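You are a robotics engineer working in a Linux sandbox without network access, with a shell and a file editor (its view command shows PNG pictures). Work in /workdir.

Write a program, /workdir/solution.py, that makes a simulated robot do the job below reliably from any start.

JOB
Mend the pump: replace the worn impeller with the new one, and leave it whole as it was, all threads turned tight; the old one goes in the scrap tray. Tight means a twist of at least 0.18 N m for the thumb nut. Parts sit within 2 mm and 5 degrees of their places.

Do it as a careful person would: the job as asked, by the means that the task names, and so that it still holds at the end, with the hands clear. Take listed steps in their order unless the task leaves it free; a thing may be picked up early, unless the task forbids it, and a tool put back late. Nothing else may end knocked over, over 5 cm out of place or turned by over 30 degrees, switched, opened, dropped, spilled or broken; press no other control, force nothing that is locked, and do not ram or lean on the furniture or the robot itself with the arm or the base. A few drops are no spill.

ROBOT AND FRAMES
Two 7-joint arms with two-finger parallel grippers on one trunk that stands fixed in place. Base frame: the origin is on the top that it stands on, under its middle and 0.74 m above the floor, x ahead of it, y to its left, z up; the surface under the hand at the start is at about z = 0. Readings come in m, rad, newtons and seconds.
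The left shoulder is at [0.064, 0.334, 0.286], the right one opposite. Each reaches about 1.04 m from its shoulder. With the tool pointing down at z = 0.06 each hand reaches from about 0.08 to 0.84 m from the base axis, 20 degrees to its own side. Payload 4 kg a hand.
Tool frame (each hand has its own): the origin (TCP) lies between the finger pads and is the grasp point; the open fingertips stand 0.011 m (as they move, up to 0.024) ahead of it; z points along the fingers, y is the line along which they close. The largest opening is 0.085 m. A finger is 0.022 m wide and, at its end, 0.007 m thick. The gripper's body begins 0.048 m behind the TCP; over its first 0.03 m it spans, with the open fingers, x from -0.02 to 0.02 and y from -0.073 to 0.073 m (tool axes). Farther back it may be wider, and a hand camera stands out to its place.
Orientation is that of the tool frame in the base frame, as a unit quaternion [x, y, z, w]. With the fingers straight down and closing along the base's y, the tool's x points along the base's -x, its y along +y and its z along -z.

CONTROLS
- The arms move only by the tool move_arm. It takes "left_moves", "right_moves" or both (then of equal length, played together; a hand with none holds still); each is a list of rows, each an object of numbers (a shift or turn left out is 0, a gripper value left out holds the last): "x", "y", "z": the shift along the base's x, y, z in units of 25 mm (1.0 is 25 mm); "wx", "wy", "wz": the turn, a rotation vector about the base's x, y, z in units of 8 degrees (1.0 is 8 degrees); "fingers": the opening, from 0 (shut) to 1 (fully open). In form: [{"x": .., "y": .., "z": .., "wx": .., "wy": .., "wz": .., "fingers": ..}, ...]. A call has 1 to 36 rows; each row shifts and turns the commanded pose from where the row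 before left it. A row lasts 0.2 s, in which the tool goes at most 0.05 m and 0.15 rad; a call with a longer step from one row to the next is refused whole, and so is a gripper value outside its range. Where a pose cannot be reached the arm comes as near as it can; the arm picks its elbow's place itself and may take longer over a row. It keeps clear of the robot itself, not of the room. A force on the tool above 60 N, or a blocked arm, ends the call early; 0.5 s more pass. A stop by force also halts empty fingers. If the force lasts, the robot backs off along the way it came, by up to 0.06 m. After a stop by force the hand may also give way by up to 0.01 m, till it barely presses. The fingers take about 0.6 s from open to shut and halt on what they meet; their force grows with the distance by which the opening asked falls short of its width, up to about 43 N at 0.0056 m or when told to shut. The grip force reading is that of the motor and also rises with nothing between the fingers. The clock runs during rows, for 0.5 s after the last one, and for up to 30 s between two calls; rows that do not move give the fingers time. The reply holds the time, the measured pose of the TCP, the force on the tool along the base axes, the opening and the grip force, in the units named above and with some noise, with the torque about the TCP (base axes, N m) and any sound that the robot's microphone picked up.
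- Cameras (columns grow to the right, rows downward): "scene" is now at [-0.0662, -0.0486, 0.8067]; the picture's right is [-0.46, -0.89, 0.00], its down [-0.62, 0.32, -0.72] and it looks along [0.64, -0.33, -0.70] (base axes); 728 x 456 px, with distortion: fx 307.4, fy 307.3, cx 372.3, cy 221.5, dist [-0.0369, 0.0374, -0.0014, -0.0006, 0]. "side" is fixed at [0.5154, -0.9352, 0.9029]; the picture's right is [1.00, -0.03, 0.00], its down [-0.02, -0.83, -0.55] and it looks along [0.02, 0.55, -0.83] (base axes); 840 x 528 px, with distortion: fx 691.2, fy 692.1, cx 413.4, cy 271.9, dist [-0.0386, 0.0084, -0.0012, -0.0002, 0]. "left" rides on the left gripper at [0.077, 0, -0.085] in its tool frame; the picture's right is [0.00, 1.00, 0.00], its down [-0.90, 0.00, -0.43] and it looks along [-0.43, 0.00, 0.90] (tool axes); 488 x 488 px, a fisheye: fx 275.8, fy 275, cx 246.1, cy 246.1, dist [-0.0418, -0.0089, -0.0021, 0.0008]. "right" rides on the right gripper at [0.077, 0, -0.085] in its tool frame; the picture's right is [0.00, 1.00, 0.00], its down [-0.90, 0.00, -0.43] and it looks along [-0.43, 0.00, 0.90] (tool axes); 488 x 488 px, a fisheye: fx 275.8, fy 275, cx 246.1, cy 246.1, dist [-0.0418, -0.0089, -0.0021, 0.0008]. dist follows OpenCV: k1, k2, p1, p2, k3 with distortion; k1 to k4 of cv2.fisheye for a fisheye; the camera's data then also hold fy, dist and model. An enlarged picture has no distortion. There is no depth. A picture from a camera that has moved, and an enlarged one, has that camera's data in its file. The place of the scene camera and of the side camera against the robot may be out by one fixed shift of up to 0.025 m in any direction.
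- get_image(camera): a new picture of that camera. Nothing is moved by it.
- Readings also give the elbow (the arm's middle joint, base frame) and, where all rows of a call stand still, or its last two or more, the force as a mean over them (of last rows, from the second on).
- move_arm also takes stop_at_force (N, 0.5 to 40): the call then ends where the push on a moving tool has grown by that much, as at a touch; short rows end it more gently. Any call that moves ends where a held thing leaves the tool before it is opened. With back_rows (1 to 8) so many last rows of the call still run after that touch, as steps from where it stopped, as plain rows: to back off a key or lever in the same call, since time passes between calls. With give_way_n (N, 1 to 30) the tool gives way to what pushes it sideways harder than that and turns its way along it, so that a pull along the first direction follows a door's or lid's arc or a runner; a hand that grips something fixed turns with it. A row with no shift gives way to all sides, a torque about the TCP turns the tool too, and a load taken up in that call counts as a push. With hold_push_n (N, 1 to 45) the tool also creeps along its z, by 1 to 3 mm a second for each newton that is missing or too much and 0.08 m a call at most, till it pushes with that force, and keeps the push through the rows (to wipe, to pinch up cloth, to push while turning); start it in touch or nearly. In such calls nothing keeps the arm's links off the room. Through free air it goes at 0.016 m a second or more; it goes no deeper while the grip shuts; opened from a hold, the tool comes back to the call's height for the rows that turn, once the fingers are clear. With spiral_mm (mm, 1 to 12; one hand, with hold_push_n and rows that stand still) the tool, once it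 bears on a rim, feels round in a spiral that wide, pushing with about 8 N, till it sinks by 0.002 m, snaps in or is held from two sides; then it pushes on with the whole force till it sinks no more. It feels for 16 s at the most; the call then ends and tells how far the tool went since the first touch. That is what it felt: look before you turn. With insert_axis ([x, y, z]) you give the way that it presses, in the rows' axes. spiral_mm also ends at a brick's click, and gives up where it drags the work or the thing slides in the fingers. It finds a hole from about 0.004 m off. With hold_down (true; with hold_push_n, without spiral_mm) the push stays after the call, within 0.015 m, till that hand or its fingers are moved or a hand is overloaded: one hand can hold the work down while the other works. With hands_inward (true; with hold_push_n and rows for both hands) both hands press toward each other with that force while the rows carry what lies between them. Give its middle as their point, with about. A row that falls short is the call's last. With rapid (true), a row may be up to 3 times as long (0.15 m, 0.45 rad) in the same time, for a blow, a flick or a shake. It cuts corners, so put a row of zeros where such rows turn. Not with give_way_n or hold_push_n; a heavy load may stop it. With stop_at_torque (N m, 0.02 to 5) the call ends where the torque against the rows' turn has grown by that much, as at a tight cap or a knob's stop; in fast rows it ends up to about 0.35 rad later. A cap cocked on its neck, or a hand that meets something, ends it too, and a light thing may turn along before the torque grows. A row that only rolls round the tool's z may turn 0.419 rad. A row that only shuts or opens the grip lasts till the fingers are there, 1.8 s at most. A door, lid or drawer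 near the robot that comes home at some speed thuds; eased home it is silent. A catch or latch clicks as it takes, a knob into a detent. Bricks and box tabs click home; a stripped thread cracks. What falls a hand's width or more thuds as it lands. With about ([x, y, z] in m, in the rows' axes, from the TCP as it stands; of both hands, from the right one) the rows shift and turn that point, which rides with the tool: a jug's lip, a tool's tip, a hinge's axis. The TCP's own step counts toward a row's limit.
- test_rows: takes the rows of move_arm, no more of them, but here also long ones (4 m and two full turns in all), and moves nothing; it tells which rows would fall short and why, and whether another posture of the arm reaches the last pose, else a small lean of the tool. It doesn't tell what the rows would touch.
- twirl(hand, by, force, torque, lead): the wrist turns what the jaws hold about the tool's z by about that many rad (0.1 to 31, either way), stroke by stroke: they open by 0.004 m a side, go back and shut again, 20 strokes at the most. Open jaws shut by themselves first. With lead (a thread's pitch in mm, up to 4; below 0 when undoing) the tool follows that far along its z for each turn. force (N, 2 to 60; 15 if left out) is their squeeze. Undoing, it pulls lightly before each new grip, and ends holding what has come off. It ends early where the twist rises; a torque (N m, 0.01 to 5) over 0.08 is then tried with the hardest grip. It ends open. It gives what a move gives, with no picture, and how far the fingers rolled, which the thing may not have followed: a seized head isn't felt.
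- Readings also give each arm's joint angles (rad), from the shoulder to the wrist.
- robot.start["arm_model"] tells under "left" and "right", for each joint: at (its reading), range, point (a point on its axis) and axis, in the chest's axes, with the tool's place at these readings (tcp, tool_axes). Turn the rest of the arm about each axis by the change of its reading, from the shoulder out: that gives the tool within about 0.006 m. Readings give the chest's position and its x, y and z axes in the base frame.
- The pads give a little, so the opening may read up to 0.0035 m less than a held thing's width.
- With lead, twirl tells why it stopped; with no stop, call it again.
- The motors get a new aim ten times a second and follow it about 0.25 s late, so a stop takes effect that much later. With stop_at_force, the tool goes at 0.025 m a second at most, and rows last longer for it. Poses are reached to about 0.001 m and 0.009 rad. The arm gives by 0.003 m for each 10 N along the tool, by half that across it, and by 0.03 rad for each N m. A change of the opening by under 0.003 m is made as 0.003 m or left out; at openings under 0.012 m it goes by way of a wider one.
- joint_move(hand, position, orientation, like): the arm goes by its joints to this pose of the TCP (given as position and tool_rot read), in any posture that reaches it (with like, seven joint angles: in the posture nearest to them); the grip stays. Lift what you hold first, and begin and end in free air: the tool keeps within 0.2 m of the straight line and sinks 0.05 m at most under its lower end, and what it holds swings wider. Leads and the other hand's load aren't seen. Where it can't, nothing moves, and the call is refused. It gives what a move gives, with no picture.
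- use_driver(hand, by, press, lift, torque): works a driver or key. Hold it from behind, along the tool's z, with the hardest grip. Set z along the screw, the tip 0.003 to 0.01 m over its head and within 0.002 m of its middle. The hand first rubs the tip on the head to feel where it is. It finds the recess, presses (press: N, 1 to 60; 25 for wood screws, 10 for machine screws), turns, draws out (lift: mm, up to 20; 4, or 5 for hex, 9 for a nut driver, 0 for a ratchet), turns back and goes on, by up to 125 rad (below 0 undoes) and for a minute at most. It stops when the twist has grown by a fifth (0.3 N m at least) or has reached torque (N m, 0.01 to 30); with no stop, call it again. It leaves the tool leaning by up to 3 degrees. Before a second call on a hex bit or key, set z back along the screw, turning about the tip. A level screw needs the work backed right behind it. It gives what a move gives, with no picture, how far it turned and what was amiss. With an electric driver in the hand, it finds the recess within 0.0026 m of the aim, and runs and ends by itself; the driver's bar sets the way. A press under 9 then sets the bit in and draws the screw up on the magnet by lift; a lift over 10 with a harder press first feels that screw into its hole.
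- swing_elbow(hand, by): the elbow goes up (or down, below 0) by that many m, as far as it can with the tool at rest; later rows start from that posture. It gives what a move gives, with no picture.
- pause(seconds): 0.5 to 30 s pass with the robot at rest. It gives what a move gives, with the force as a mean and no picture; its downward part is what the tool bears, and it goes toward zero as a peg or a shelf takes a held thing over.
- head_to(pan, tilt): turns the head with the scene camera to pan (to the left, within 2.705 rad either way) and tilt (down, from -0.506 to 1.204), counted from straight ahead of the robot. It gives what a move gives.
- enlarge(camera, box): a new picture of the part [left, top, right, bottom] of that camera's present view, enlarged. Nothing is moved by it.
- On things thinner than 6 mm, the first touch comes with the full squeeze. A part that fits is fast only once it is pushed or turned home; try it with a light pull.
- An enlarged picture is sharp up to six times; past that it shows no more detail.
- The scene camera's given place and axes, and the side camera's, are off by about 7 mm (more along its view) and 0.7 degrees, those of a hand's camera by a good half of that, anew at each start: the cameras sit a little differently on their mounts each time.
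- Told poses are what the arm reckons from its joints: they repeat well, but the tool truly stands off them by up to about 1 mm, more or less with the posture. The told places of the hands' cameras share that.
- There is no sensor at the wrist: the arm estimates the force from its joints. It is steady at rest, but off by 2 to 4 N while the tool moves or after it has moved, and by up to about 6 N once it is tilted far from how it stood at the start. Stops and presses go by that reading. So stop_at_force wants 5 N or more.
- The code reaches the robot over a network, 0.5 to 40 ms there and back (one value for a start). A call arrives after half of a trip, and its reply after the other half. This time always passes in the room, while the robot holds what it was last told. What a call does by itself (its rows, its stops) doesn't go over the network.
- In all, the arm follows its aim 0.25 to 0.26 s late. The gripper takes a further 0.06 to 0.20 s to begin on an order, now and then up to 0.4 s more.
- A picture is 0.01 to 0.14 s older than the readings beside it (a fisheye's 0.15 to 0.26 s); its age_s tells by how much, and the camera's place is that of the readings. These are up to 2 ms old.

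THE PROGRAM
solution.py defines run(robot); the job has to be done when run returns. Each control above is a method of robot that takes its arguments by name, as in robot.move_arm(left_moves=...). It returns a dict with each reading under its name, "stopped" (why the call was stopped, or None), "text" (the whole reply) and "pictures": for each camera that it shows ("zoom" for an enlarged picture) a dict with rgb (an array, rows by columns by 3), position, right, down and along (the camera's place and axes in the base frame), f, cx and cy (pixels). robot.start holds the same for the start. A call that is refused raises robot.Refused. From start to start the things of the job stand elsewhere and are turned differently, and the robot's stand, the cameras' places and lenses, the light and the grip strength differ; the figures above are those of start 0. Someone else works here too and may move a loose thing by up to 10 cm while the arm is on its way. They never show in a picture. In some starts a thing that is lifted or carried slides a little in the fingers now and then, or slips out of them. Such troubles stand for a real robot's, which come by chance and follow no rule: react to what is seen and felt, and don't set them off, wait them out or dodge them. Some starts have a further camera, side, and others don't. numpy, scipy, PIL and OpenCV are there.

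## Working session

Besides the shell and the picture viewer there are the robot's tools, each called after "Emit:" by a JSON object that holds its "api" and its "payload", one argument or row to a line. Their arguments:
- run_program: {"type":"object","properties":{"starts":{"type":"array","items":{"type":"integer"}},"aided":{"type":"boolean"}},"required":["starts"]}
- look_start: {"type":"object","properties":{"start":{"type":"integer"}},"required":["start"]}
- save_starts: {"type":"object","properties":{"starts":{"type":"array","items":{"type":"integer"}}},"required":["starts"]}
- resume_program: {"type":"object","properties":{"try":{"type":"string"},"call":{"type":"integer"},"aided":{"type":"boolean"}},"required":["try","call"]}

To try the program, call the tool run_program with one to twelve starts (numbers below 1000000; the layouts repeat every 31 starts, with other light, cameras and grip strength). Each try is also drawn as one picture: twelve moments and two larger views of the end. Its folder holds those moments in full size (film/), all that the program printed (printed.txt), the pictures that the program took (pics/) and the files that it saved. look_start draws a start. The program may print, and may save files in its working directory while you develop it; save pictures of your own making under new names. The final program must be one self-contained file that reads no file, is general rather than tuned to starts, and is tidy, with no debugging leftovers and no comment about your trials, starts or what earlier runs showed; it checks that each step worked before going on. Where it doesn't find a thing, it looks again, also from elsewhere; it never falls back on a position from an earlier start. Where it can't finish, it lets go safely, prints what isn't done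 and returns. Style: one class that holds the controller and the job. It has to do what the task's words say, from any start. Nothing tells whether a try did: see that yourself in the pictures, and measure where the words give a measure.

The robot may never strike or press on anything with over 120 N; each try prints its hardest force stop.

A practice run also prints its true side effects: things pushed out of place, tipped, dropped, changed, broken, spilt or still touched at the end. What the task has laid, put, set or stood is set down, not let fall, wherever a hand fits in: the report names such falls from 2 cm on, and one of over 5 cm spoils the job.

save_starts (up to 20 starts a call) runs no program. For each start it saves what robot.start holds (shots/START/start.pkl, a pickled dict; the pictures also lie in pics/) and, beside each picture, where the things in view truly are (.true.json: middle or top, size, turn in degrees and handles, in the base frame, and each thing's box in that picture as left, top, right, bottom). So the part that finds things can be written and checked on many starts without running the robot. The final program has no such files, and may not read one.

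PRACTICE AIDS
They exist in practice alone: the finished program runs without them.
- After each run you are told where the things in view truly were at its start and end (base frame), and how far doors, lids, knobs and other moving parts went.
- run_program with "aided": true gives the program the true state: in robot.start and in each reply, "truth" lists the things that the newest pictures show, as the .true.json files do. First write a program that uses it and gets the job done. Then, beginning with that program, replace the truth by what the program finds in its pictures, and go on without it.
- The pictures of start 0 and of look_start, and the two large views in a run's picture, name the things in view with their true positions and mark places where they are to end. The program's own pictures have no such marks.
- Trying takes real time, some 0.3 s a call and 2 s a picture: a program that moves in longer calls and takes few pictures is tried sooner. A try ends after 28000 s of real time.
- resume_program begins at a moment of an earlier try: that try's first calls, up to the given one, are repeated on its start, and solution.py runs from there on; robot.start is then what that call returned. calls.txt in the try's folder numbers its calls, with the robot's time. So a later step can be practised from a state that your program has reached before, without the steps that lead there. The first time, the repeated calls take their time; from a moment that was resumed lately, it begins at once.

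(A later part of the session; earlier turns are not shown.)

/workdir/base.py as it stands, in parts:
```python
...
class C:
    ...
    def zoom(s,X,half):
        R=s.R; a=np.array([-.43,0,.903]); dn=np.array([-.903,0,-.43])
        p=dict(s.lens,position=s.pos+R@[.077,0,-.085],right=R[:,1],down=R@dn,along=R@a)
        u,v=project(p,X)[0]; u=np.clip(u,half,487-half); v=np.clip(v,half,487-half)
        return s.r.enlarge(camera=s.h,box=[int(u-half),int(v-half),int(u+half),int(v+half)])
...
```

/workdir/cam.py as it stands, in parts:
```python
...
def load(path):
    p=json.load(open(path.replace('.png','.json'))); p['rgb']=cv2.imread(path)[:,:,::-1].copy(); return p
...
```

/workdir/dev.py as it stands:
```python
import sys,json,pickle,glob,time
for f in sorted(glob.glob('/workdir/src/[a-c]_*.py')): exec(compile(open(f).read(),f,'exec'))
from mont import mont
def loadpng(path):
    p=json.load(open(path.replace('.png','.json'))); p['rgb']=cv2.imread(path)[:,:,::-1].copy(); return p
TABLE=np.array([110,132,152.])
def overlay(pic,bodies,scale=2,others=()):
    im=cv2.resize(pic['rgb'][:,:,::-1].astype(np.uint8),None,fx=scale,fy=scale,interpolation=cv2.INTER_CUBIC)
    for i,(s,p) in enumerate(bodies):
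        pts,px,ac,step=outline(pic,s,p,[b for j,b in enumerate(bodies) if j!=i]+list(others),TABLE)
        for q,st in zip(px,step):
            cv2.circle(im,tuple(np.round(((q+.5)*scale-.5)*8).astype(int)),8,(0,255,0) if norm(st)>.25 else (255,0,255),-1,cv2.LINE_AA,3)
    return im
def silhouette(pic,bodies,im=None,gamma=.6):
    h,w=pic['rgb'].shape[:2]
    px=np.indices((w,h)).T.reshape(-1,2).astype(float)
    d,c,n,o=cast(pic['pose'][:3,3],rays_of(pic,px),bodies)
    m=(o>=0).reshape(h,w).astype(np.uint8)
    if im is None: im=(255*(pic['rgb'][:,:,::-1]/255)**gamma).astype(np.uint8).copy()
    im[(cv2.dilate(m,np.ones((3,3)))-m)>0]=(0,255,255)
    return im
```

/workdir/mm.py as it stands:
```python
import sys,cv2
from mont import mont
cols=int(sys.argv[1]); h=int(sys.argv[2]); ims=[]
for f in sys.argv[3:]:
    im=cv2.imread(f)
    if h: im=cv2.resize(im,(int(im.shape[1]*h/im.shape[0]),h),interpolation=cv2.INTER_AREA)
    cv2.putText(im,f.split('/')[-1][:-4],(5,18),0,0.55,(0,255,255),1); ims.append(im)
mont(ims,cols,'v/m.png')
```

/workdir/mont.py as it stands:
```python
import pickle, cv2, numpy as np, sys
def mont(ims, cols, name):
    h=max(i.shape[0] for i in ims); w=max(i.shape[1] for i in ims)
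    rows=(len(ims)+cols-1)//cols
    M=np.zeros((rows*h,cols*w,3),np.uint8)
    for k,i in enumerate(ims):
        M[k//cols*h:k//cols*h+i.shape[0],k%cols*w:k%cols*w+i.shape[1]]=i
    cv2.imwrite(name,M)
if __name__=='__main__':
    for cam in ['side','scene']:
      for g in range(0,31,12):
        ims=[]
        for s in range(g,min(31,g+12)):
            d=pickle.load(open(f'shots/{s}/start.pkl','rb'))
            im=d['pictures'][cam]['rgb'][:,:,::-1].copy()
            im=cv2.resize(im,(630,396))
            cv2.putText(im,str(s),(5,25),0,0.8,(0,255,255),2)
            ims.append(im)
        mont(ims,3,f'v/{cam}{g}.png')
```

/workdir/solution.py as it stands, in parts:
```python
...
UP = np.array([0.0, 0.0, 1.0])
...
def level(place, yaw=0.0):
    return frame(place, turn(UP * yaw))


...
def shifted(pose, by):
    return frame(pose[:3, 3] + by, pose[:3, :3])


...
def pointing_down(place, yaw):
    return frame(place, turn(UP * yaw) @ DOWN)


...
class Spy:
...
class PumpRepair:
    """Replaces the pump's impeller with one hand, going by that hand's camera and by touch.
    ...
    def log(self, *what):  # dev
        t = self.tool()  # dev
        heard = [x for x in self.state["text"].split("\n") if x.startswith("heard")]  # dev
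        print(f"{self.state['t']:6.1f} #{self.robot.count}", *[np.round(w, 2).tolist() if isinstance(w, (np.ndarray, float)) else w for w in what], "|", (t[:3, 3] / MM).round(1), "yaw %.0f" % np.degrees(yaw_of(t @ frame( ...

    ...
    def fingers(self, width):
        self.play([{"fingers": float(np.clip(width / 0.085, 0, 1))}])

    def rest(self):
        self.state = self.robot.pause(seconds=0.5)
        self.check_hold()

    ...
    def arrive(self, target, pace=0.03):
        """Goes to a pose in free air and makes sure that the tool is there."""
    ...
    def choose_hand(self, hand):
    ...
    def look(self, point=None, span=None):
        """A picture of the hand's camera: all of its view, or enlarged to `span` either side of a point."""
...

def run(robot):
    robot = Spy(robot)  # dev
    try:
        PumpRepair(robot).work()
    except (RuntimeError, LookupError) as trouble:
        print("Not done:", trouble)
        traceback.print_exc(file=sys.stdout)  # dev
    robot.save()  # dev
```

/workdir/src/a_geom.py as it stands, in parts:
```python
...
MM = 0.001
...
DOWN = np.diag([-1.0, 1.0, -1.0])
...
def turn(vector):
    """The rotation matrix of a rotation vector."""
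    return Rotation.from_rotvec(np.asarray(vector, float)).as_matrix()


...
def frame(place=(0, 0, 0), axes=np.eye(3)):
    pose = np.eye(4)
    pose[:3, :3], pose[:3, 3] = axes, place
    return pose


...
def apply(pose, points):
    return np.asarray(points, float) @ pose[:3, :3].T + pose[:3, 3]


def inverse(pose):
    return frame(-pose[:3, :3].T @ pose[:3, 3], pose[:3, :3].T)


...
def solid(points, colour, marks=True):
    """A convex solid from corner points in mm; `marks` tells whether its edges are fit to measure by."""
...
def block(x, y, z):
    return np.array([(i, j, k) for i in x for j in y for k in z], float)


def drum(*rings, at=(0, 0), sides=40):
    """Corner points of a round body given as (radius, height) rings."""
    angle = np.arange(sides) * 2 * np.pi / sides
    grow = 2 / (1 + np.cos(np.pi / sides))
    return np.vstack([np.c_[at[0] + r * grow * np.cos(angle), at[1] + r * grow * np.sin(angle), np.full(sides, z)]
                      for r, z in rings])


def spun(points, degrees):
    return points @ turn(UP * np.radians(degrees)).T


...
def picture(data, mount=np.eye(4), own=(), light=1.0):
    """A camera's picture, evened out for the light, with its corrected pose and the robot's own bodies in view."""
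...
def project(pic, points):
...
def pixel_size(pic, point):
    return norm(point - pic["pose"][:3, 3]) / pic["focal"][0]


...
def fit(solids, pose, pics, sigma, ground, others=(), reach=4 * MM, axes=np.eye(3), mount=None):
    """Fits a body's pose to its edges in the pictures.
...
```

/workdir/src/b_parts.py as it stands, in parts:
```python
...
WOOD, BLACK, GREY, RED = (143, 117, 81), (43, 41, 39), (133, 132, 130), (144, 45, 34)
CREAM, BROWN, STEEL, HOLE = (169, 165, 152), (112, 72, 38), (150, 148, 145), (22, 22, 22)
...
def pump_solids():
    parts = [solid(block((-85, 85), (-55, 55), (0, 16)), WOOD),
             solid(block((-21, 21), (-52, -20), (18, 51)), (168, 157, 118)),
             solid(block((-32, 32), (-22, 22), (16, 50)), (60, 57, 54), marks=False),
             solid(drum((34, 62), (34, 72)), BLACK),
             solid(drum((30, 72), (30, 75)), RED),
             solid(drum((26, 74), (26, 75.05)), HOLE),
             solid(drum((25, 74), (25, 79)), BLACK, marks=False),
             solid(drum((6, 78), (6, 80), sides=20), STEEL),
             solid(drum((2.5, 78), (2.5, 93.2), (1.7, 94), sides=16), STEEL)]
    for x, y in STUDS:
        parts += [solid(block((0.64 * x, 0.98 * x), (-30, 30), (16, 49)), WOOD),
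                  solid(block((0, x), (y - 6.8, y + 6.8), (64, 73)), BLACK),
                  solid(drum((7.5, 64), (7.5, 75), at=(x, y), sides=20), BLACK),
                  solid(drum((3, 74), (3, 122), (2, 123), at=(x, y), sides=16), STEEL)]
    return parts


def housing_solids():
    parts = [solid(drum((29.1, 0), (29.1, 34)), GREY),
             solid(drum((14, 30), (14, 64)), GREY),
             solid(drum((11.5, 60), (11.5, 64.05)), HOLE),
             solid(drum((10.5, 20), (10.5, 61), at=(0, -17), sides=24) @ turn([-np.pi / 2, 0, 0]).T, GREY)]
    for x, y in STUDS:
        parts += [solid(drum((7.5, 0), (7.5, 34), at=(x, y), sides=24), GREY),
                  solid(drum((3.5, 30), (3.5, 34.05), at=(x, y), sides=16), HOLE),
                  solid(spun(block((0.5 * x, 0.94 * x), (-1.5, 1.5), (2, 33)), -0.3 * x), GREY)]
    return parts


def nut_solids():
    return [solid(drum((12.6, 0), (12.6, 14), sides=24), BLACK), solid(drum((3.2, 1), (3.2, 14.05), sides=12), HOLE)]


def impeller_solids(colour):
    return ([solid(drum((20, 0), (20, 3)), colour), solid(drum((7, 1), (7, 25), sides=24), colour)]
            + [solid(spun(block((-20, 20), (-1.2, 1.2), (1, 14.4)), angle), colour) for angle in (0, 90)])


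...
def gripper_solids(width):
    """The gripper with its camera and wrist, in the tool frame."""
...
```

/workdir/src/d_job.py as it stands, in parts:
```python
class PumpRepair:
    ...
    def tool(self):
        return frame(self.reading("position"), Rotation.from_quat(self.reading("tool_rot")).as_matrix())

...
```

```bash
cd /workdir; wc -l src/*; head -24 runs/014_start0/printed.txt | cut -c1-200; ls runs/014_start0; python3 mm.py 3 480 runs/014_start0/map.png runs/014_start0/fit_*.jpg; tail -8 runs/014_start0/calls.txt | cut -c1-250
```

```text
  399 src/a_geom.py
  100 src/b_parts.py
   33 src/c_spy.py
  613 src/d_job.py
 1145 total
spot [np.float64(1.35), np.float64(0.45), np.float64(0.21), np.float64(-0.27)]
  14.7 #11 view | [ 508.6 -424.5  219.9] yaw 46 F [-2.   0.6  0.2] Tz 0.04 w 85.3 j7 -1.96 el [ 0.24 -0.32  0.66] 
  19.4 #17 view | [ 536.4 -424.1  220. ] yaw 136 F [-1.7  1.3 -0.5] Tz 0.1 w 85.3 j7 -0.965 el [ 0.24 -0.49  0.63] 
  24.4 #23 view | [ 537.5 -480.6  220.2] yaw -134 F [-2.   2.   1.2] Tz 0.02 w 85.3 j7 0.339 el [ 0.26 -0.62  0.51] 
  29.3 #29 view | [ 509.4 -481.2  219.9] yaw -44 F [-0.1  1.5  0.6] Tz 0.08 w 85.3 j7 1.78 el [ 0.26 -0.66  0.47] 
  29.3 #29 PUMP [522.95, -452.46, -0.0] -45.59 0.73 [1.64, -1.75, -1.43] [-0.28, -0.46, 1.27] | [ 509.4 -481.2  219.9] yaw -44 F [-0.1  1.5  0.6] Tz 0.08 w 85.3 j7 1.78 el [ 0.26 -0.66  0.47] 
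  29.3 #29 hit tray 0.88 [[164.2  80.3   0. ] tilt 0.0 yaw -179.4] | [ 509.4 -481.2  219.9] yaw -44 F [-0.1  1.5  0.6] Tz 0.08 w 85.3 j7 1.78 el [ 0.26 -0.66  0.47] 
  29.3 #29 hit new impeller 0.35 [[  9.9 100.1  -0. ] tilt 0.0 yaw 45.6] | [ 509.4 -481.2  219.9] yaw -44 F [-0.1  1.5  0.6] Tz 0.08 w 85.3 j7 1.78 el [ 0.26 -0.66  0.47] 
  50.7 #35 find new impeller -0.41 [[  83.3 -269.1    0. ] tilt 0.0 yaw 105.6] | [ 522.6 -451.9  300.3] yaw 44 F [-0.1  1.2 -0.9] Tz 0.01 w 85.3 j7 -1.477 el [ 0.32 -0.21  0.59] 
  50.7 #35 find new impeller -0.41 [[  55.  -264.9    0. ] tilt 0.0 yaw 45.6] | [ 522.6 -451.9  300.3] yaw 44 F [-0.1  1.2 -0.9] Tz 0.01 w 85.3 j7 -1.477 el [ 0.32 -0.21  0.59] 
  56.6 #41 find new impeller 0.32 [[  9.9 100.1  -0. ] tilt 0.0 yaw 45.6] | [ 522.5 -452.1  300.1] yaw 134 F [-2.   0.  -0.3] Tz 0.04 w 85.3 j7 -0.461 el [ 0.23 -0.36  0.67] 
  58.4 #43 sight new impeller [[ 9.4 98.4 -0.2] tilt 0.1 yaw 62.6] 0.78 | [ 522.5 -452.1  300.1] yaw 134 F [-2.   0.  -0.4] Tz 0.04 w 85.3 j7 -0.461 el [ 0.23 -0.36  0.67] 
  68.9 #51 grip first nut | [ 478.6 -427.1  137.3] yaw 44 F [ 2.9 -0.3  1.8] Tz 0.16 w 25.8 j7 -1.276 el [ 0.34 -0.17  0.56] 
  72.3 #53 stroke 1 | [ 478.2 -427.   137.9] yaw -136 F [ 1.6 -2.   0.8] Tz 0.02 w 25.8 j7 0.358 el [ 0.23 -0.54  0.61] 
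  82.7 #59 stroke 2 | [ 478.6 -426.7  138.4] yaw -136 F [ 0.6  1.3 -0.5] Tz -0.05 w 25.8 j7 0.363 el [ 0.23 -0.54  0.61] 
  93.5 #65 stroke 3 | [ 478.2 -427.2  139.2] yaw -135 F [-3.1  0.6  2.8] Tz 0.08 w 25.8 j7 0.368 el [ 0.23 -0.54  0.61] 
 104.0 #71 stroke 4 | [ 478.1 -427.   139.8] yaw -136 F [-4.4 -0.7  1.8] Tz 0.13 w 25.8 j7 0.368 el [ 0.23 -0.54  0.61] 
 112.9 #77 stroke 5 | [ 478.3 -427.2  140. ] yaw -135 F [-2.9 -0.7  0.8] Tz 0.05 w 25.8 j7 0.374 el [ 0.23 -0.54  0.61] 
 123.4 #83 stroke 6 | [ 478.4 -427.   141.1] yaw -135 F [1.9 0.4 0.1] Tz 0.04 w 25.8 j7 0.372 el [ 0.23 -0.54  0.61] 
 132.6 #89 stroke 7 | [ 478.4 -427.2  140.8] yaw -135 F [-3.  -0.5  1.2] Tz 0.03 w 25.8 j7 0.37 el [ 0.23 -0.54  0.61] 
 133.4 #90 pull 0.0 | [ 478.4 -427.2  140.8] yaw -135 F [ 1.1 -1.7 -8.1] Tz 0.03 w 25.8 j7 0.37 el [ 0.23 -0.54  0.61] 
 143.7 #97 stroke 8 | [ 478.7 -426.6  141.6] yaw -136 F [1.2 0.5 0. ] Tz -0.01 w 25.8 j7 0.374 el [ 0.23 -0.54  0.61] 
 144.5 #98 pull 0.0 | [ 478.7 -426.7  141.6] yaw -136 F [ 4.2  0.6 -9.2] Tz -0.04 w 25.8 j7 0.374 el [ 0.23 -0.54  0.61] 
 156.4 #105 stroke 9 | [ 477.8 -427.3  141.9] yaw -136 F [-3.8 -0.4  0.8] Tz 0.0 w 25.8 j7 0.367 el [ 0.23 -0.54  0.61] 
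calls.txt
film
film.png
fit_0043.jpg
fit_0145.jpg
map.png
notes.pkl
pics
printed.txt
solution.py
139 201.4 s move_arm
140 202.2 s move_arm
141 205.1 s move_arm
142 206.4 s move_arm
143 207.8 s move_arm
144 208.8 s pause
145 208.8 s enlarge
146 209.8 s move_arm
```

View /workdir/v/m.png

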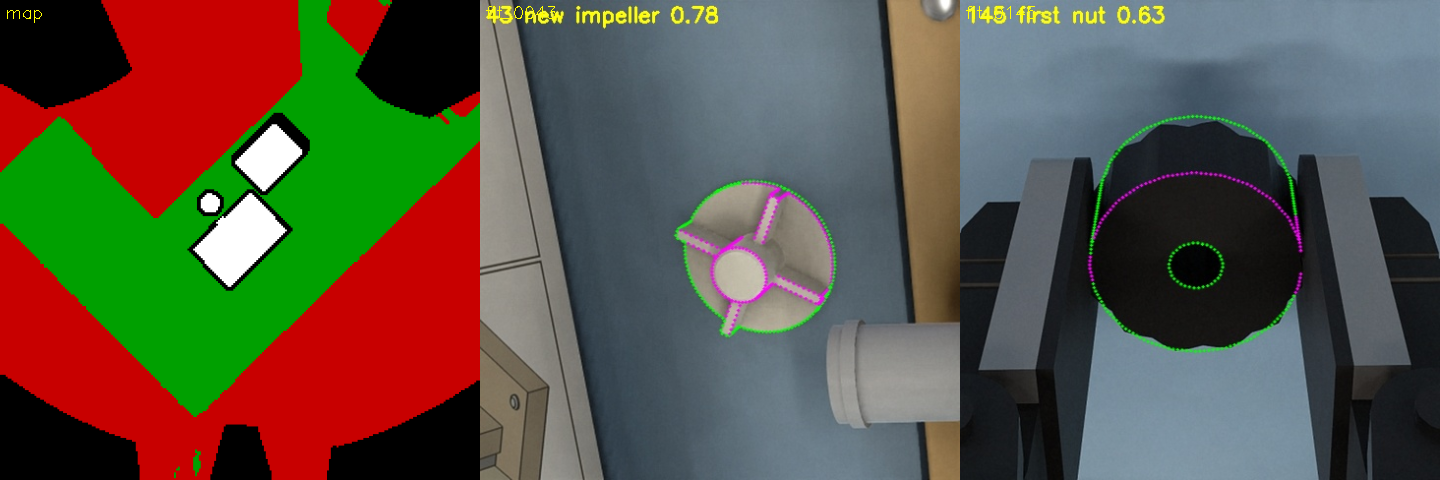

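```bash
cd /workdir; cat > t5.py <<'E'
exec(open('/workdir/dev.py').read())
exec(open('/workdir/src/b_parts.py').read())
M=frame(np.array([.91,-1.56,-1.4])*MM,turn(np.radians([-.26,-.16,.65])))
CAM=frame([.077,0,-.085],Rotation.from_matrix(np.array([[0,1,0],[-.9026,0,-.4305],[-.4305,0,.9026]]).T).as_matrix())
ims=[]
for f,w in (('runs/005_start0/pics/057_zoom.png',.0255),('runs/011_start0/pics/248_zoom.png',.0255),(glob.glob('runs/014_start0/pics/*145*zoom.png')[0],.0258)):
    pic=picture(loadpng(f),M); tool=pic['told']@inverse(CAM); pic['own']=[(gripper_solids(w),tool)]
    prior=tool@frame([0,0,.0285],DOWN)
    p,sh=fit(nut_solids(),prior,[pic],[3*MM,MM,2*MM,.01,.06,.06],TABLE,axes=tool[:3,:3])
    h=inverse(tool)@p; print((h[:3,3]/MM).round(2),np.degrees(h[:2,2]).round(1),sh)
    pic['rgb']=255*(pic['rgb']/255)**.6
    im=overlay(pic,[(nut_solids(),prior)],2); c=(project(pic,apply(prior,[0,0,.007]))[0]*2).astype(int); r=int(.024/pixel_size(pic,prior[:3,3])*2)
    ims.append(cv2.resize(im[max(0,c[1]-r):c[1]+r,c[0]-r:c[0]+r],(500,500)))
mont(ims,3,'v/m.png')
E
ls runs/005_start0/pics runs/011_start0/pics | tr '\n' ' '; python3 t5.py
```

```text
runs/005_start0/pics: 040_side.json 040_side.png 043_side.json 043_side.png 046_side.json 046_side.png 049_side.json 049_side.png 052_side.json 052_side.png 054_side.json 054_side.png 056_side.json 056_side.png 057_zoom.json 057_zoom.png 058_zoom.json 058_zoom.png  runs/011_start0/pics: 224_zoom.json 224_zoom.png 230_zoom.json 230_zoom.png 237_side.json 237_side.png 240_zoom.json 240_zoom.png 248_zoom.json 248_zoom.png 250_side.json 250_side.png 253_side.json 253_side.png 259_side.json 259_side.png 313_side.json 313_side.png Traceback (most recent call last):
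  File "/workdir/t5.py", line 6, in <module>
    for f,w in (('runs/005_start0/pics/057_zoom.png',.0255),('runs/011_start0/pics/248_zoom.png',.0255),(glob.glob('runs/014_start0/pics/*145*zoom.png')[0],.0258)):
                                                                                                         ~~~~~~~~~~~~~~~~~~~~~~~~~~~~~~~~~~~~~~~~~~~~~~~^^^
IndexError: list index out of range
```

View /workdir/v/m.png

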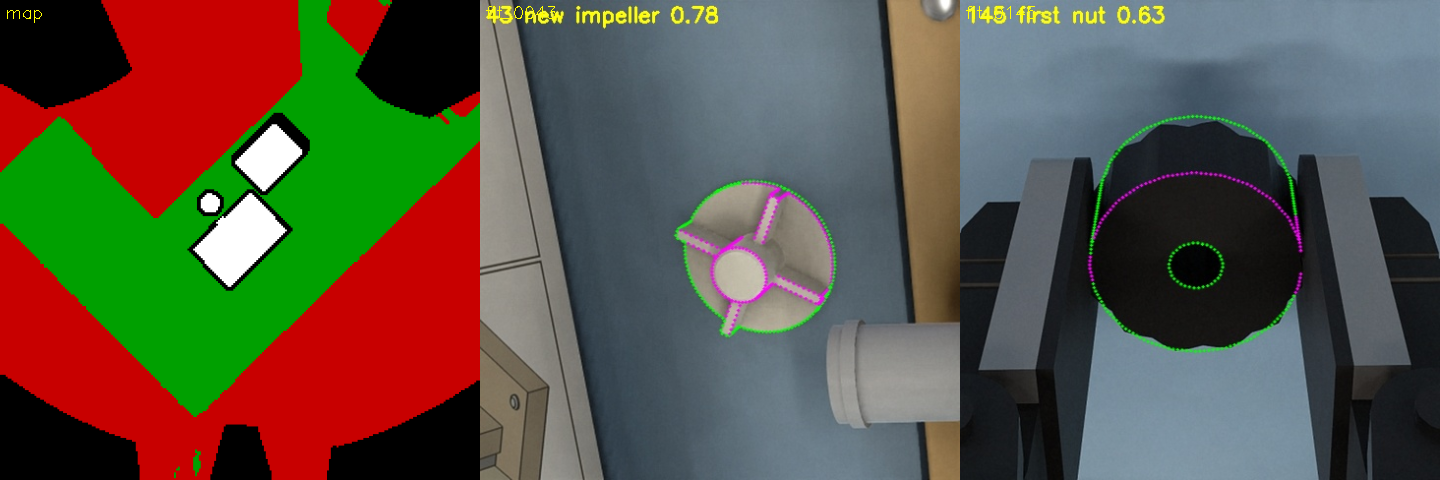

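```bash
cd /workdir; ls runs/014_start0/pics | tr '\n' ' '; sed -i "s#glob.glob('runs/014_start0/pics/\*145\*zoom.png')\[0\]#sorted(glob.glob('runs/014_start0/pics/*zoom.png'))[-1]#" t5.py; python3 t5.py
```

```text
000_left.json 000_left.png 000_right.json 000_right.png 000_scene.json 000_scene.png 000_side.json 000_side.png 002_right.json 002_right.png 005_left.json 005_left.png 011_zoom.json 011_zoom.png 013_right.json 013_right.png 018_zoom.json 018_zoom.png 020_right.json 020_right.png 025_zoom.json 025_zoom.png 027_right.json 027_right.png 032_zoom.json 032_zoom.png 034_right.json 034_right.png 042_right.json 042_right.png 049_right.json 049_right.png 051_zoom.json 051_zoom.png 172_zoom.json 172_zoom.png [-0.17  0.1  28.26] [ 0.1 -0.1] 0.659217877094972
[-4.15  0.26 30.91] [3.4 0.1] 0.6419213973799127
[-3.22  0.21 31.04] [3.4 0. ] 0.6326530612244898
```

View /workdir/v/m.png

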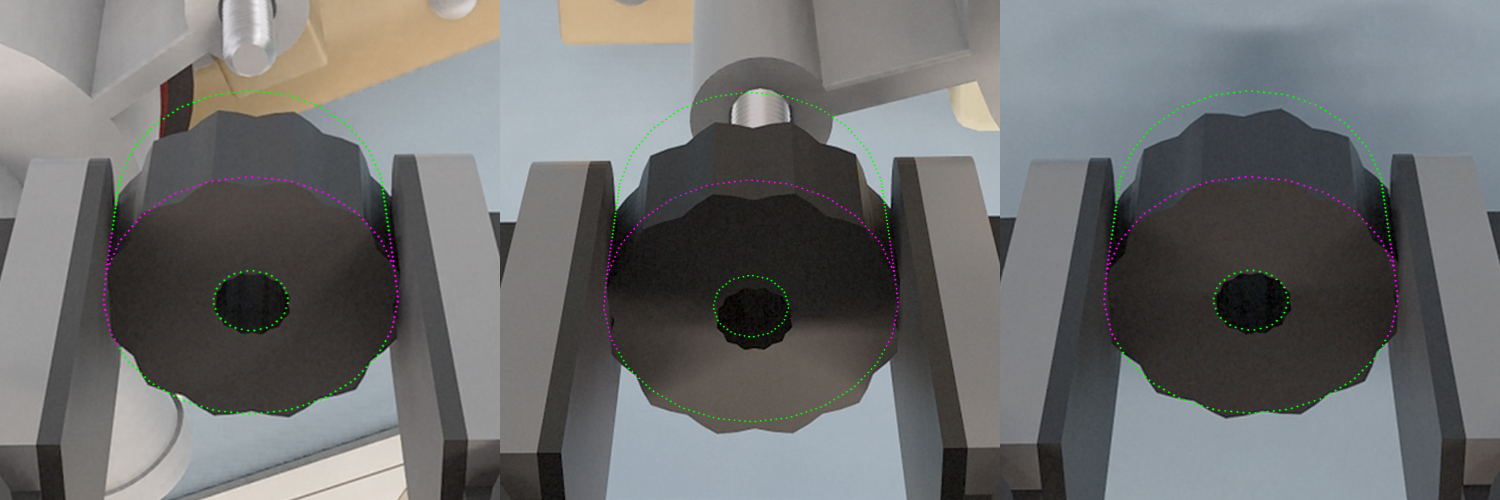

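```bash
cd /workdir; python3 - <<'E'
s=open('solution.py').read()
i=s.index('def run(robot):')
s=s[:i]+'''def run(robot):
    r=Spy(robot)
    st=pickle.load(open('/workdir/shots/0/start.pkl','rb'))
    r.start=st
    j=PumpRepair(r); j.choose_hand('right'); j.rest(); j.aim=j.tool()
    j.mount=frame(np.array([.91,-1.56,-1.4])*MM,turn(np.radians([-.26,-.16,.65])))
    P=j.place['pump']=level([.52295,-.4525,0],np.radians(-45))
    j.fingers(.06)
    out=[]
    def view(X,yaw,tilt,dist,span,tag):
        T=pointing_down((0,0,0),np.radians(yaw))@frame(axes=turn([0,-np.radians(tilt),0]))
        T=shifted(T,np.array(X)+T[:3,:3]@[0,0,-dist])
        j.arrive(shifted(j.aim,UP*max(0,.22-j.aim[2,3])))
        j.arrive(shifted(T,UP*max(0,.22-T[2,3]))); j.arrive(T)
        p=j.look(np.array(X),span); p['tag']=tag; out.append(p); j.log(tag,p['pose'][:3,3],p['pose'][:3,2])
    N=[.379,-.336,.007]
    view(N,45,0,.04,.025,'nut table')
    view(N,135,0,.04,.025,'nut table')
    view(N,45,35,.05,.025,'nut table')
    view(N,0,45,.06,.025,'nut table')
    S=apply(P,[.05,-.014,.112])
    view(S,45,50,.06,.03,'nut pump')
    view(S,45,25,.06,.03,'nut pump')
    view(apply(P,[0,0,.08]),45,50,.12,.08,'pump')
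    view(apply(P,[0,0,.08]),-20,45,.14,.08,'pump')
    pickle.dump(out,open('views.pkl','wb'))
'''
open('solution.py','w').write(s)
E
```

```text
(no output)
```

Emit:
{"api": "resume_program", "payload": {
  "try": "014_start0",
  "call": 146
}}

```text
start 0: the program crashed; ended at 237 s after 22 calls; force stops 0; side effects: none; picture: runs/015_start0/film.png
truly, at the start (base frame, m): pump gasket middle [0.523, -0.453, 0.074], turned -45.0 degrees; pump housing middle [0.534, -0.442, 0.107], turned -45.0 degrees; new impeller middle [0.598, -0.39, 0.013], turned 108.0 degrees; thumb nut middle [0.478, -0.427, 0.116], turned -45.0 degrees; thumb nut middle [0.549, -0.498, 0.116], turned -45.0 degrees; scrap tray top [0.692, -0.515, 0.004], turned -46.0 degrees; scrap tray middle [0.692, -0.515, 0.013], turned -46.0 degrees; pump leaflet middle [0.777, -0.359, 0.133], turned -45.0 degrees
truly, at the end (base frame, m): pump gasket middle [0.523, -0.453, 0.074], turned -45.0 degrees; pump housing middle [0.534, -0.442, 0.107], turned -45.0 degrees; new impeller middle [0.598, -0.39, 0.013], turned 108.0 degrees; thumb nut middle [0.379, -0.336, 0.007], turned -72.0 degrees; thumb nut middle [0.549, -0.498, 0.116], turned -45.0 degrees; scrap tray top [0.692, -0.515, 0.004], turned -46.0 degrees; scrap tray middle [0.692, -0.515, 0.013], turned -46.0 degrees; pump leaflet middle [0.777, -0.359, 0.133], turned -45.0 degrees
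 217.3 #7 nut table [0.32, -0.39, 0.13] [0.31, 0.31, -0.9] | [ 378.4 -335.8   47.5] yaw 45 F [-1.3  1.1  0.4] Tz 0.1 w 60.5 j7 -1.154 el [ 0.29 -0.12  0.56] 
 224.5 #13 nut table [0.43, -0.39, 0.13] [-0.31, 0.31, -0.9] | [ 378.7 -336.1   47.1] yaw 135 F [-0.1  0.1  1.2] Tz 0.06 w 60.5 j7 -0.225 el [ 0.27 -0.27  0.65] 
 232.3 #17 SHORT [37.29, -0.72, 54.27] [0.01, 0.0, 0.0] | [ 357.9 -356.5  113.8] yaw 45 F [-1.2 -1.1  1.3] Tz -0.07 w 60.5 j7 -0.382 el [ 0.18 -0.44  0.67] 
 234.1 #19 SHORT [34.59, -1.26, 52.36] [0.01, -0.0, -0.0] | [ 357.2 -357.   110.7] yaw 45 F [ 0.3 -0.8  1. ] Tz -0.08 w 60.5 j7 -0.379 el [ 0.18 -0.45  0.67] 
 235.9 #21 SHORT [32.0, -1.36, 50.14] [0.01, -0.0, -0.0] | [ 356.5 -357.5  107.4] yaw 45 F [-1.1 -1.9 -0.7] Tz -0.04 w 60.5 j7 -0.353 el [ 0.18 -0.45  0.67] 
Traceback (most recent call last):
  File "solution.py", line 1156, in run
    view(N,45,35,.05,.025,'nut table')
    ~~~~^^^^^^^^^^^^^^^^^^^^^^^^^^^^^^
  File "solution.py", line 1151, in view
    j.arrive(shifted(T,UP*max(0,.22-T[2,3]))); j.arrive(T)
                                               ~~~~~~~~^^^
  File "solution.py", line 638, in arrive
    raise RuntimeError("the arm does not get where it has to go")
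RuntimeError: the arm does not get where it has to go
```

```bash
cd /workdir; sed -i "s/view(N,45,35,.05,.025,'nut table')/view(N,100,35,.05,.025,'nut table')/; s/view(N,0,45,.06,.025,'nut table')/view(N,80,48,.06,.025,'nut table')/; s/view(apply(P,\[0,0,.08\]),-20,45,.14,.08,'pump')/view(apply(P,[0,0,.08]),100,45,.14,.08,'pump')/" solution.py
```

```text
(no output)
```

Emit:
{"api": "resume_program", "payload": {
  "try": "014_start0",
  "call": 146
}}

```text
start 0: the program ran to its end; ended at 259 s after 45 calls; force stops 0; side effects: none; picture: runs/016_start0/film.png
truly, at the start (base frame, m): pump gasket middle [0.523, -0.453, 0.074], turned -45.0 degrees; pump housing middle [0.534, -0.442, 0.107], turned -45.0 degrees; new impeller middle [0.598, -0.39, 0.013], turned 108.0 degrees; thumb nut middle [0.478, -0.427, 0.116], turned -45.0 degrees; thumb nut middle [0.549, -0.498, 0.116], turned -45.0 degrees; scrap tray top [0.692, -0.515, 0.004], turned -46.0 degrees; scrap tray middle [0.692, -0.515, 0.013], turned -46.0 degrees; pump leaflet middle [0.777, -0.359, 0.133], turned -45.0 degrees
truly, at the end (base frame, m): pump gasket middle [0.523, -0.453, 0.074], turned -45.0 degrees; pump housing middle [0.534, -0.442, 0.107], turned -45.0 degrees; new impeller middle [0.598, -0.39, 0.013], turned 108.0 degrees; thumb nut middle [0.382, -0.355, 0.013], turned -41.0 degrees; thumb nut middle [0.549, -0.498, 0.116], turned -45.0 degrees; scrap tray top [0.692, -0.515, 0.004], turned -46.0 degrees; scrap tray middle [0.692, -0.515, 0.013], turned -46.0 degrees; pump leaflet middle [0.777, -0.359, 0.133], turned -45.0 degrees
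 217.2 #7 nut table [0.32, -0.39, 0.13] [0.31, 0.31, -0.9] | [ 378.9 -335.6   47.4] yaw 45 F [-1.1  1.5 -0.7] Tz 0.12 w 60.9 j7 -1.154 el [ 0.29 -0.12  0.57] 
 224.2 #13 nut table [0.43, -0.39, 0.13] [-0.3, 0.31, -0.9] | [ 379.  -335.8   47.1] yaw 135 F [-1.9  0.6  0.2] Tz 0.08 w 60.9 j7 -0.208 el [ 0.27 -0.27  0.65] 
 231.4 #19 nut table [0.4, -0.48, 0.07] [-0.15, 0.86, -0.49] | [ 384.5 -363.5   47.7] yaw 100 F [ 0.5 -0.3 -0.5] Tz 0.04 w 60.9 j7 0.04 el [ 0.39 -0.34  0.55] 
 237.6 #24 nut table [0.35, -0.49, 0.05] [0.17, 0.94, -0.28] | [ 371.  -379.2   47. ] yaw 80 F [ 1.1 -1.6 -0.9] Tz 0.14 w 60.9 j7 0.143 el [ 0.4  -0.43  0.51] 
 244.0 #29 nut pump [0.43, -0.61, 0.14] [0.69, 0.68, -0.25] | [ 516.4 -529.5  150.3] yaw 45 F [-0.9 -0.5  1.1] Tz 0.1 w 60.9 j7 -0.529 el [ 0.37 -0.45  0.54] 
 248.6 #34 nut pump [0.45, -0.59, 0.21] [0.55, 0.54, -0.63] | [ 530.4 -515.3  166.5] yaw 45 F [-0.9 -2.1 -1.1] Tz 0.05 w 60.9 j7 -0.925 el [ 0.36 -0.33  0.58] 
 253.1 #39 pump [0.38, -0.6, 0.15] [0.69, 0.68, -0.25] | [ 458.2 -517.2  156.7] yaw 45 F [-0.5 -1.5  0.1] Tz -0.04 w 60.9 j7 -0.387 el [ 0.35 -0.46  0.56] 
 259.4 #45 pump [0.56, -0.66, 0.18] [-0.16, 0.93, -0.33] | [ 540.4 -549.8  179.1] yaw 100 F [-0.8 -0.4  0.6] Tz -0.17 w 60.9 j7 -0.628 el [ 0.36 -0.55  0.48]
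```

```bash
cd /workdir; cat > t6.py <<'E'
exec(open('/workdir/dev.py').read())
V=pickle.load(open('runs/016_start0/views.pkl','rb'))
mont([(255*np.clip(p['rgb'][:,:,::-1]/255,0,1)**.65).astype(np.uint8) for p in V],4,'v/m.png')
E
python3 t6.py
```

```text
(no output)
```

View /workdir/v/m.png

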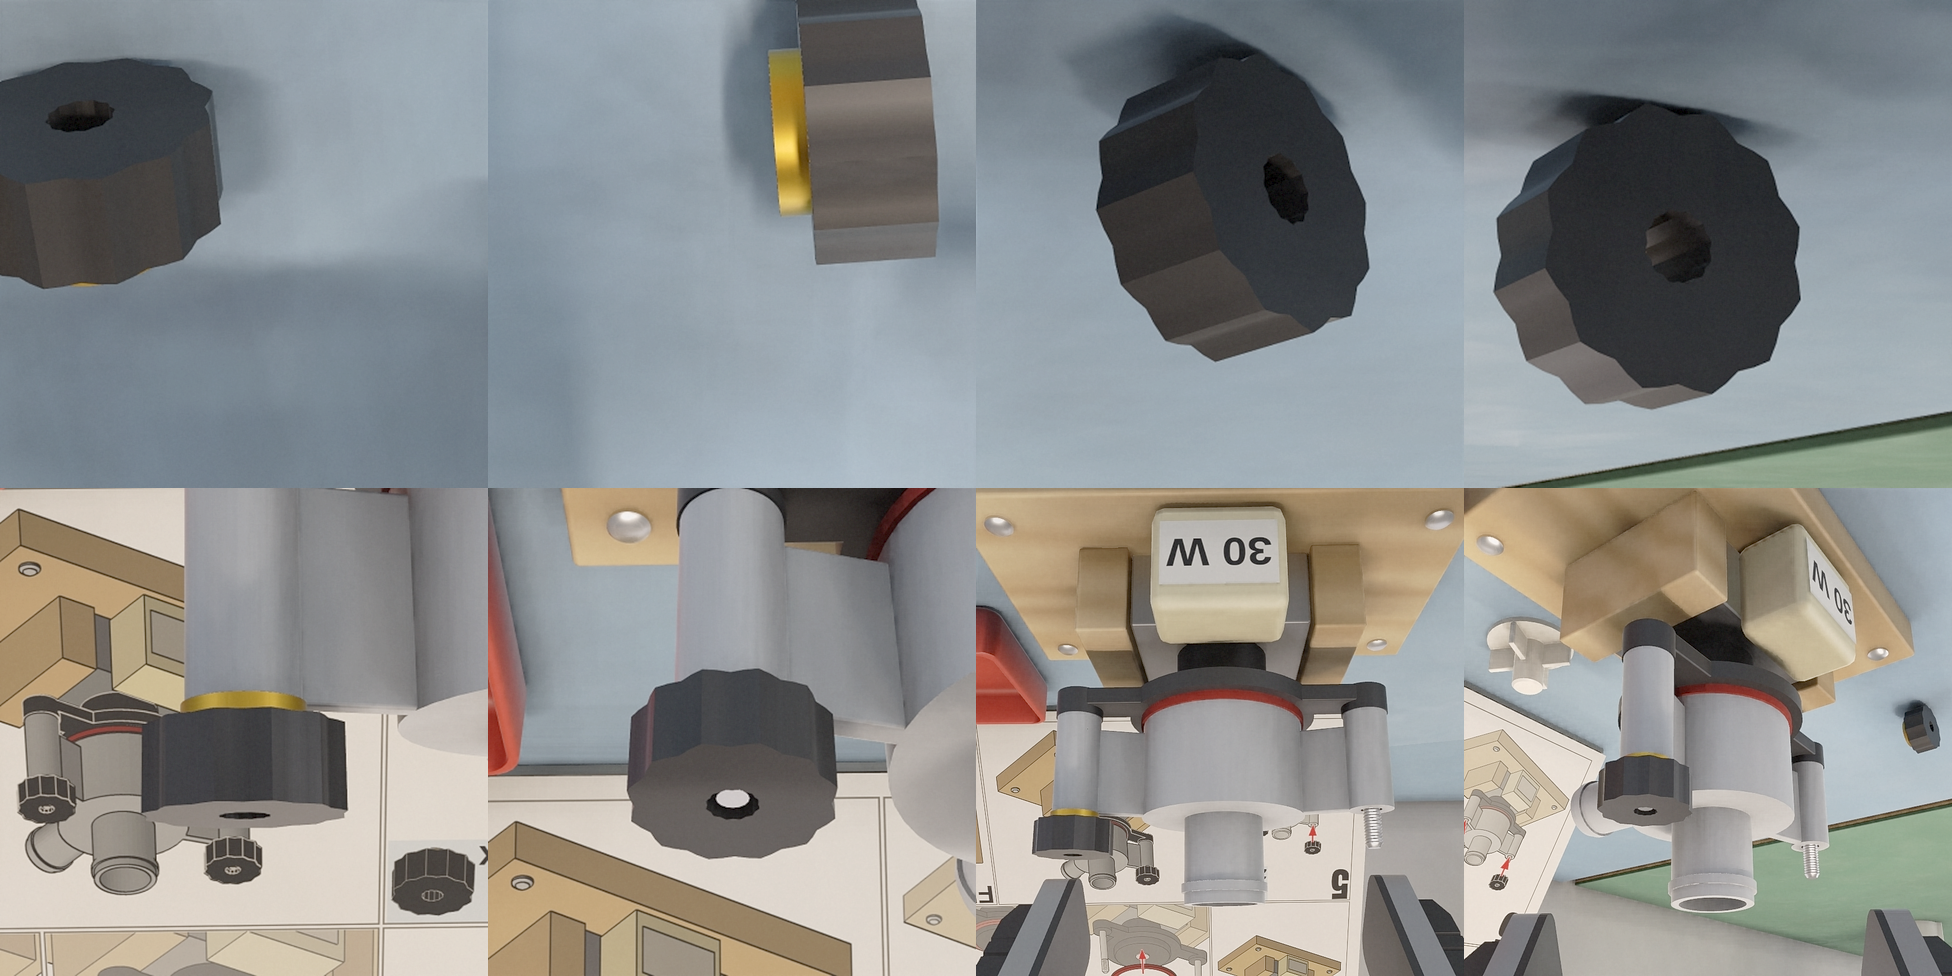

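```bash
cd /workdir; python3 - <<'E'
s=open('src/b_parts.py').read()
i=s.index('def nut_solids'); j=s.index('def impeller_solids')
s=s[:i]+'''def nut_solids():
    ridge = np.vstack([spun(block((-r, r), (0,), (3, 14)), angle) for r, angle in ((12.1, -15), (13, 0), (12.1, 15))])
    return ([solid(spun(ridge, angle), BLACK) for angle in range(0, 180, 30)]
            + [solid(drum((8, 0), (8, 3.5), sides=24), BRASS), solid(drum((3.2, -0.05), (3.2, 14.05), sides=12), HOLE)])


'''+s[j:]
s=s.replace('STUDS =','BRASS = (190, 140, 25)\nSTUDS =',1)
open('src/b_parts.py','w').write(s)
E
cat > t6.py <<'E'
exec(open('/workdir/dev.py').read())
V=pickle.load(open('runs/016_start0/views.pkl','rb'))
N=nut_solids()
best=[]
for yaw in range(0,30,10):
    p=level([.382,-.355,.0126],np.radians(49))@frame(axes=turn([np.pi/2,0,0]))@level([0,0,-.0075],np.radians(yaw))
    p=level([.382,-.355,.0126],np.radians(49))@frame(axes=turn([np.pi/2,0,0]))@level([0,0,-.007],np.radians(yaw))
    for a in (0,90,180,270):
        q=level([.382,-.355,0],np.radians(a))@shifted(p,[-.382,.355,0])
        best.append(fit(N,q,V[:4],[.003,.003,.001,.1,.1,.2],TABLE))
p,sh=max(best,key=lambda b:b[1]); print(p.round(4),sh)
P=level([.52295,-.4525,0],np.radians(-45))
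p2,sh=max([fit(N,P@level([.05,-.014,.109],np.radians(a)),V[4:6],[.001,.001,.001,.001,.001,.2],TABLE,[(housing_solids(),P@level([0,0,.075]))]) for a in(0,10,20)],key=lambda b:b[1]); print((inverse(P)@p2).round(4),sh)
ims=[]
for i,v in enumerate(V):
    v['rgb']=255*np.clip(v['rgb']/255,0,1)**.65
    if i in(1,2,4,6): ims.append(overlay(v,[(N,p),(N,p2),(pump_solids(),P),(housing_solids(),P@level([0,0,.075]))],1.5 if i==6 else 1.5))
mont(ims,2,'v/m.png')
E
python3 t6.py; python3 t5.py
```

```text
[[ 0.7338 -0.1846 -0.6538  0.3867]
 [-0.6319  0.1679 -0.7566 -0.349 ]
 [ 0.2495  0.9684  0.0066  0.0127]
 [ 0.      0.      0.      1.    ]] 0.8381421534130894
[[ 0.966   0.2585 -0.0002  0.0503]
 [-0.2585  0.966  -0.0006 -0.0135]
 [ 0.      0.0006  1.      0.109 ]
 [ 0.      0.      0.      1.    ]] 0.9781879194630873
[ 0.1   0.42 27.99] [-0.2 -1.1] 1.0
[-0.16  0.28 26.7 ] [1. 0.] 0.6496062992125984
[ 0.31  0.24 27.61] [ 0.2 -0.1] 0.9858490566037735
```

```bash
cd /workdir; python3 t6.py >/dev/null; python3 mm.py 1 1150 v/m.png
```

```text
(no output)
```

View /workdir/v/m.png

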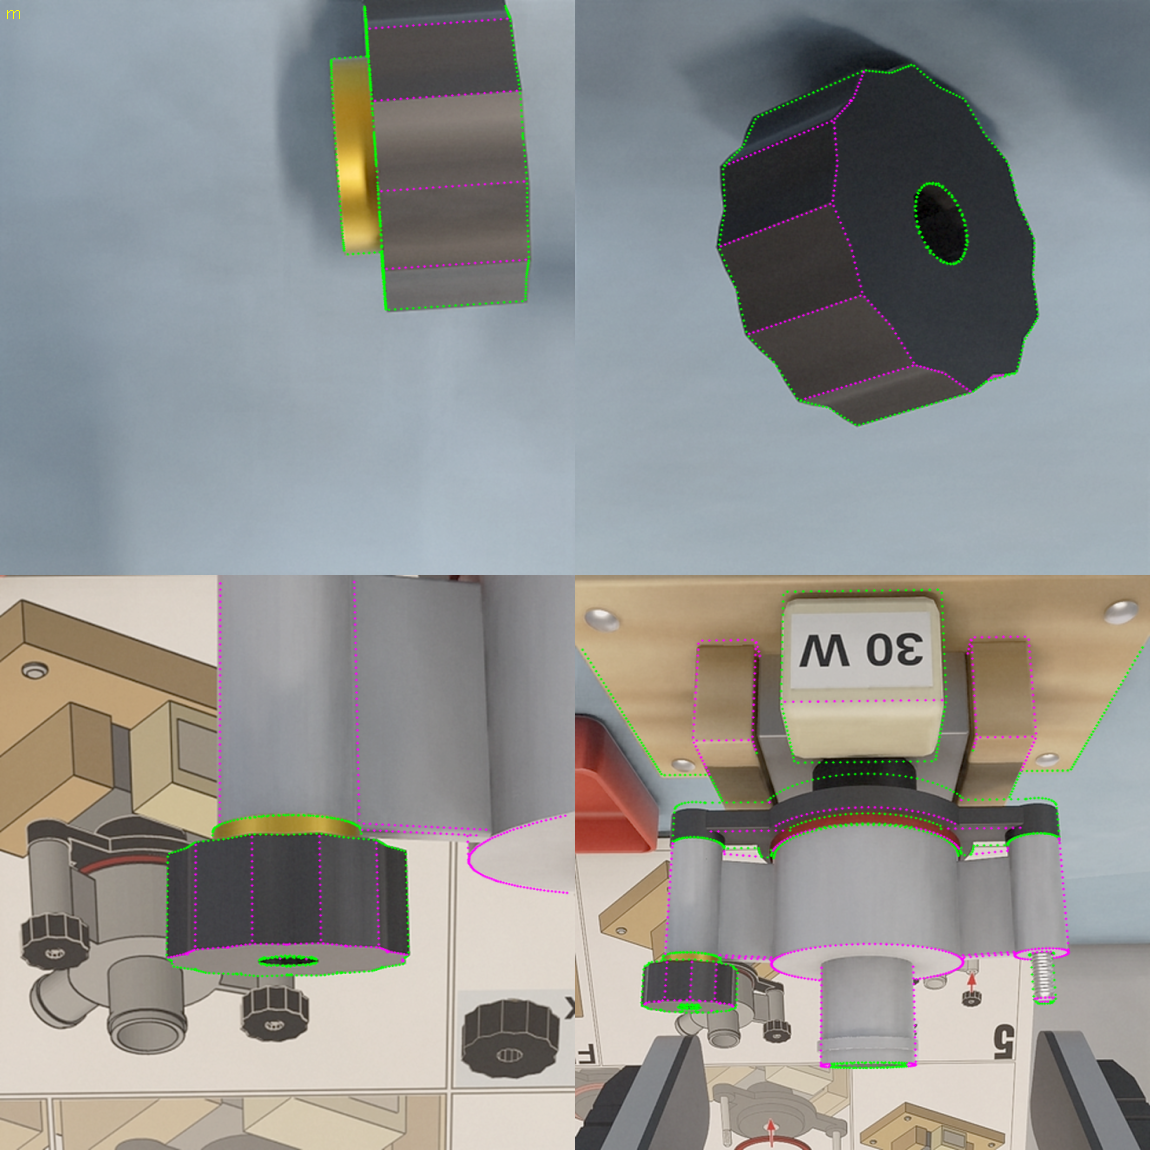

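```bash
cd /workdir; python3 - <<'E'
s=open('src/b_parts.py').read()
s=s.replace("drum((34, 62), (34, 72))","drum((34, 66), (34, 72))").replace("(y - 6.8, y + 6.8), (64, 73)","(y - 7, y + 7), (66, 72)").replace("drum((7.5, 64), (7.5, 75)","drum((7.5, 66), (7.5, 75)")
s=s.replace("(-1.5, 1.5), (2, 33)","(-1.5, 1.5), (4, 32)")
s=s.replace('''             solid(drum((14, 30), (14, 64)), GREY),
''','''             solid(drum((14, 30), (14, 64)), GREY),
             solid(drum((15, 56), (15, 60), (14, 62)), GREY),
''')
s=s.replace("block((-21, 21), (-52, -20), (18, 51))","block((-21, 21), (-51, -20), (19, 51))")
open('src/b_parts.py','w').write(s)
E
cat > t6.py <<'E'
exec(open('/workdir/dev.py').read())
V=pickle.load(open('runs/016_start0/views.pkl','rb'))
P=level([.52295,-.4525,0],np.radians(-45))
ims=[]
for i,box in ((6,(170,300,330,440)),(7,(60,200,330,440)),(6,(60,150,430,340))):
    v=dict(V[i]); v['rgb']=255*np.clip(v['rgb']/255,0,1)**.8
    im=overlay(v,[(pump_solids(),P),(housing_solids(),P@level([0,0,.075]))],4)
    x0,y0,x1,y1=[4*b for b in box]; im=im[y0:y1,x0:x1]
    ims.append(cv2.resize(im,None,fx=min(1,760/im.shape[1]),fy=min(1,760/im.shape[1]),interpolation=cv2.INTER_AREA))
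mont(ims,2,'v/m.png')
E
python3 t6.py
```

```text
(no output)
```

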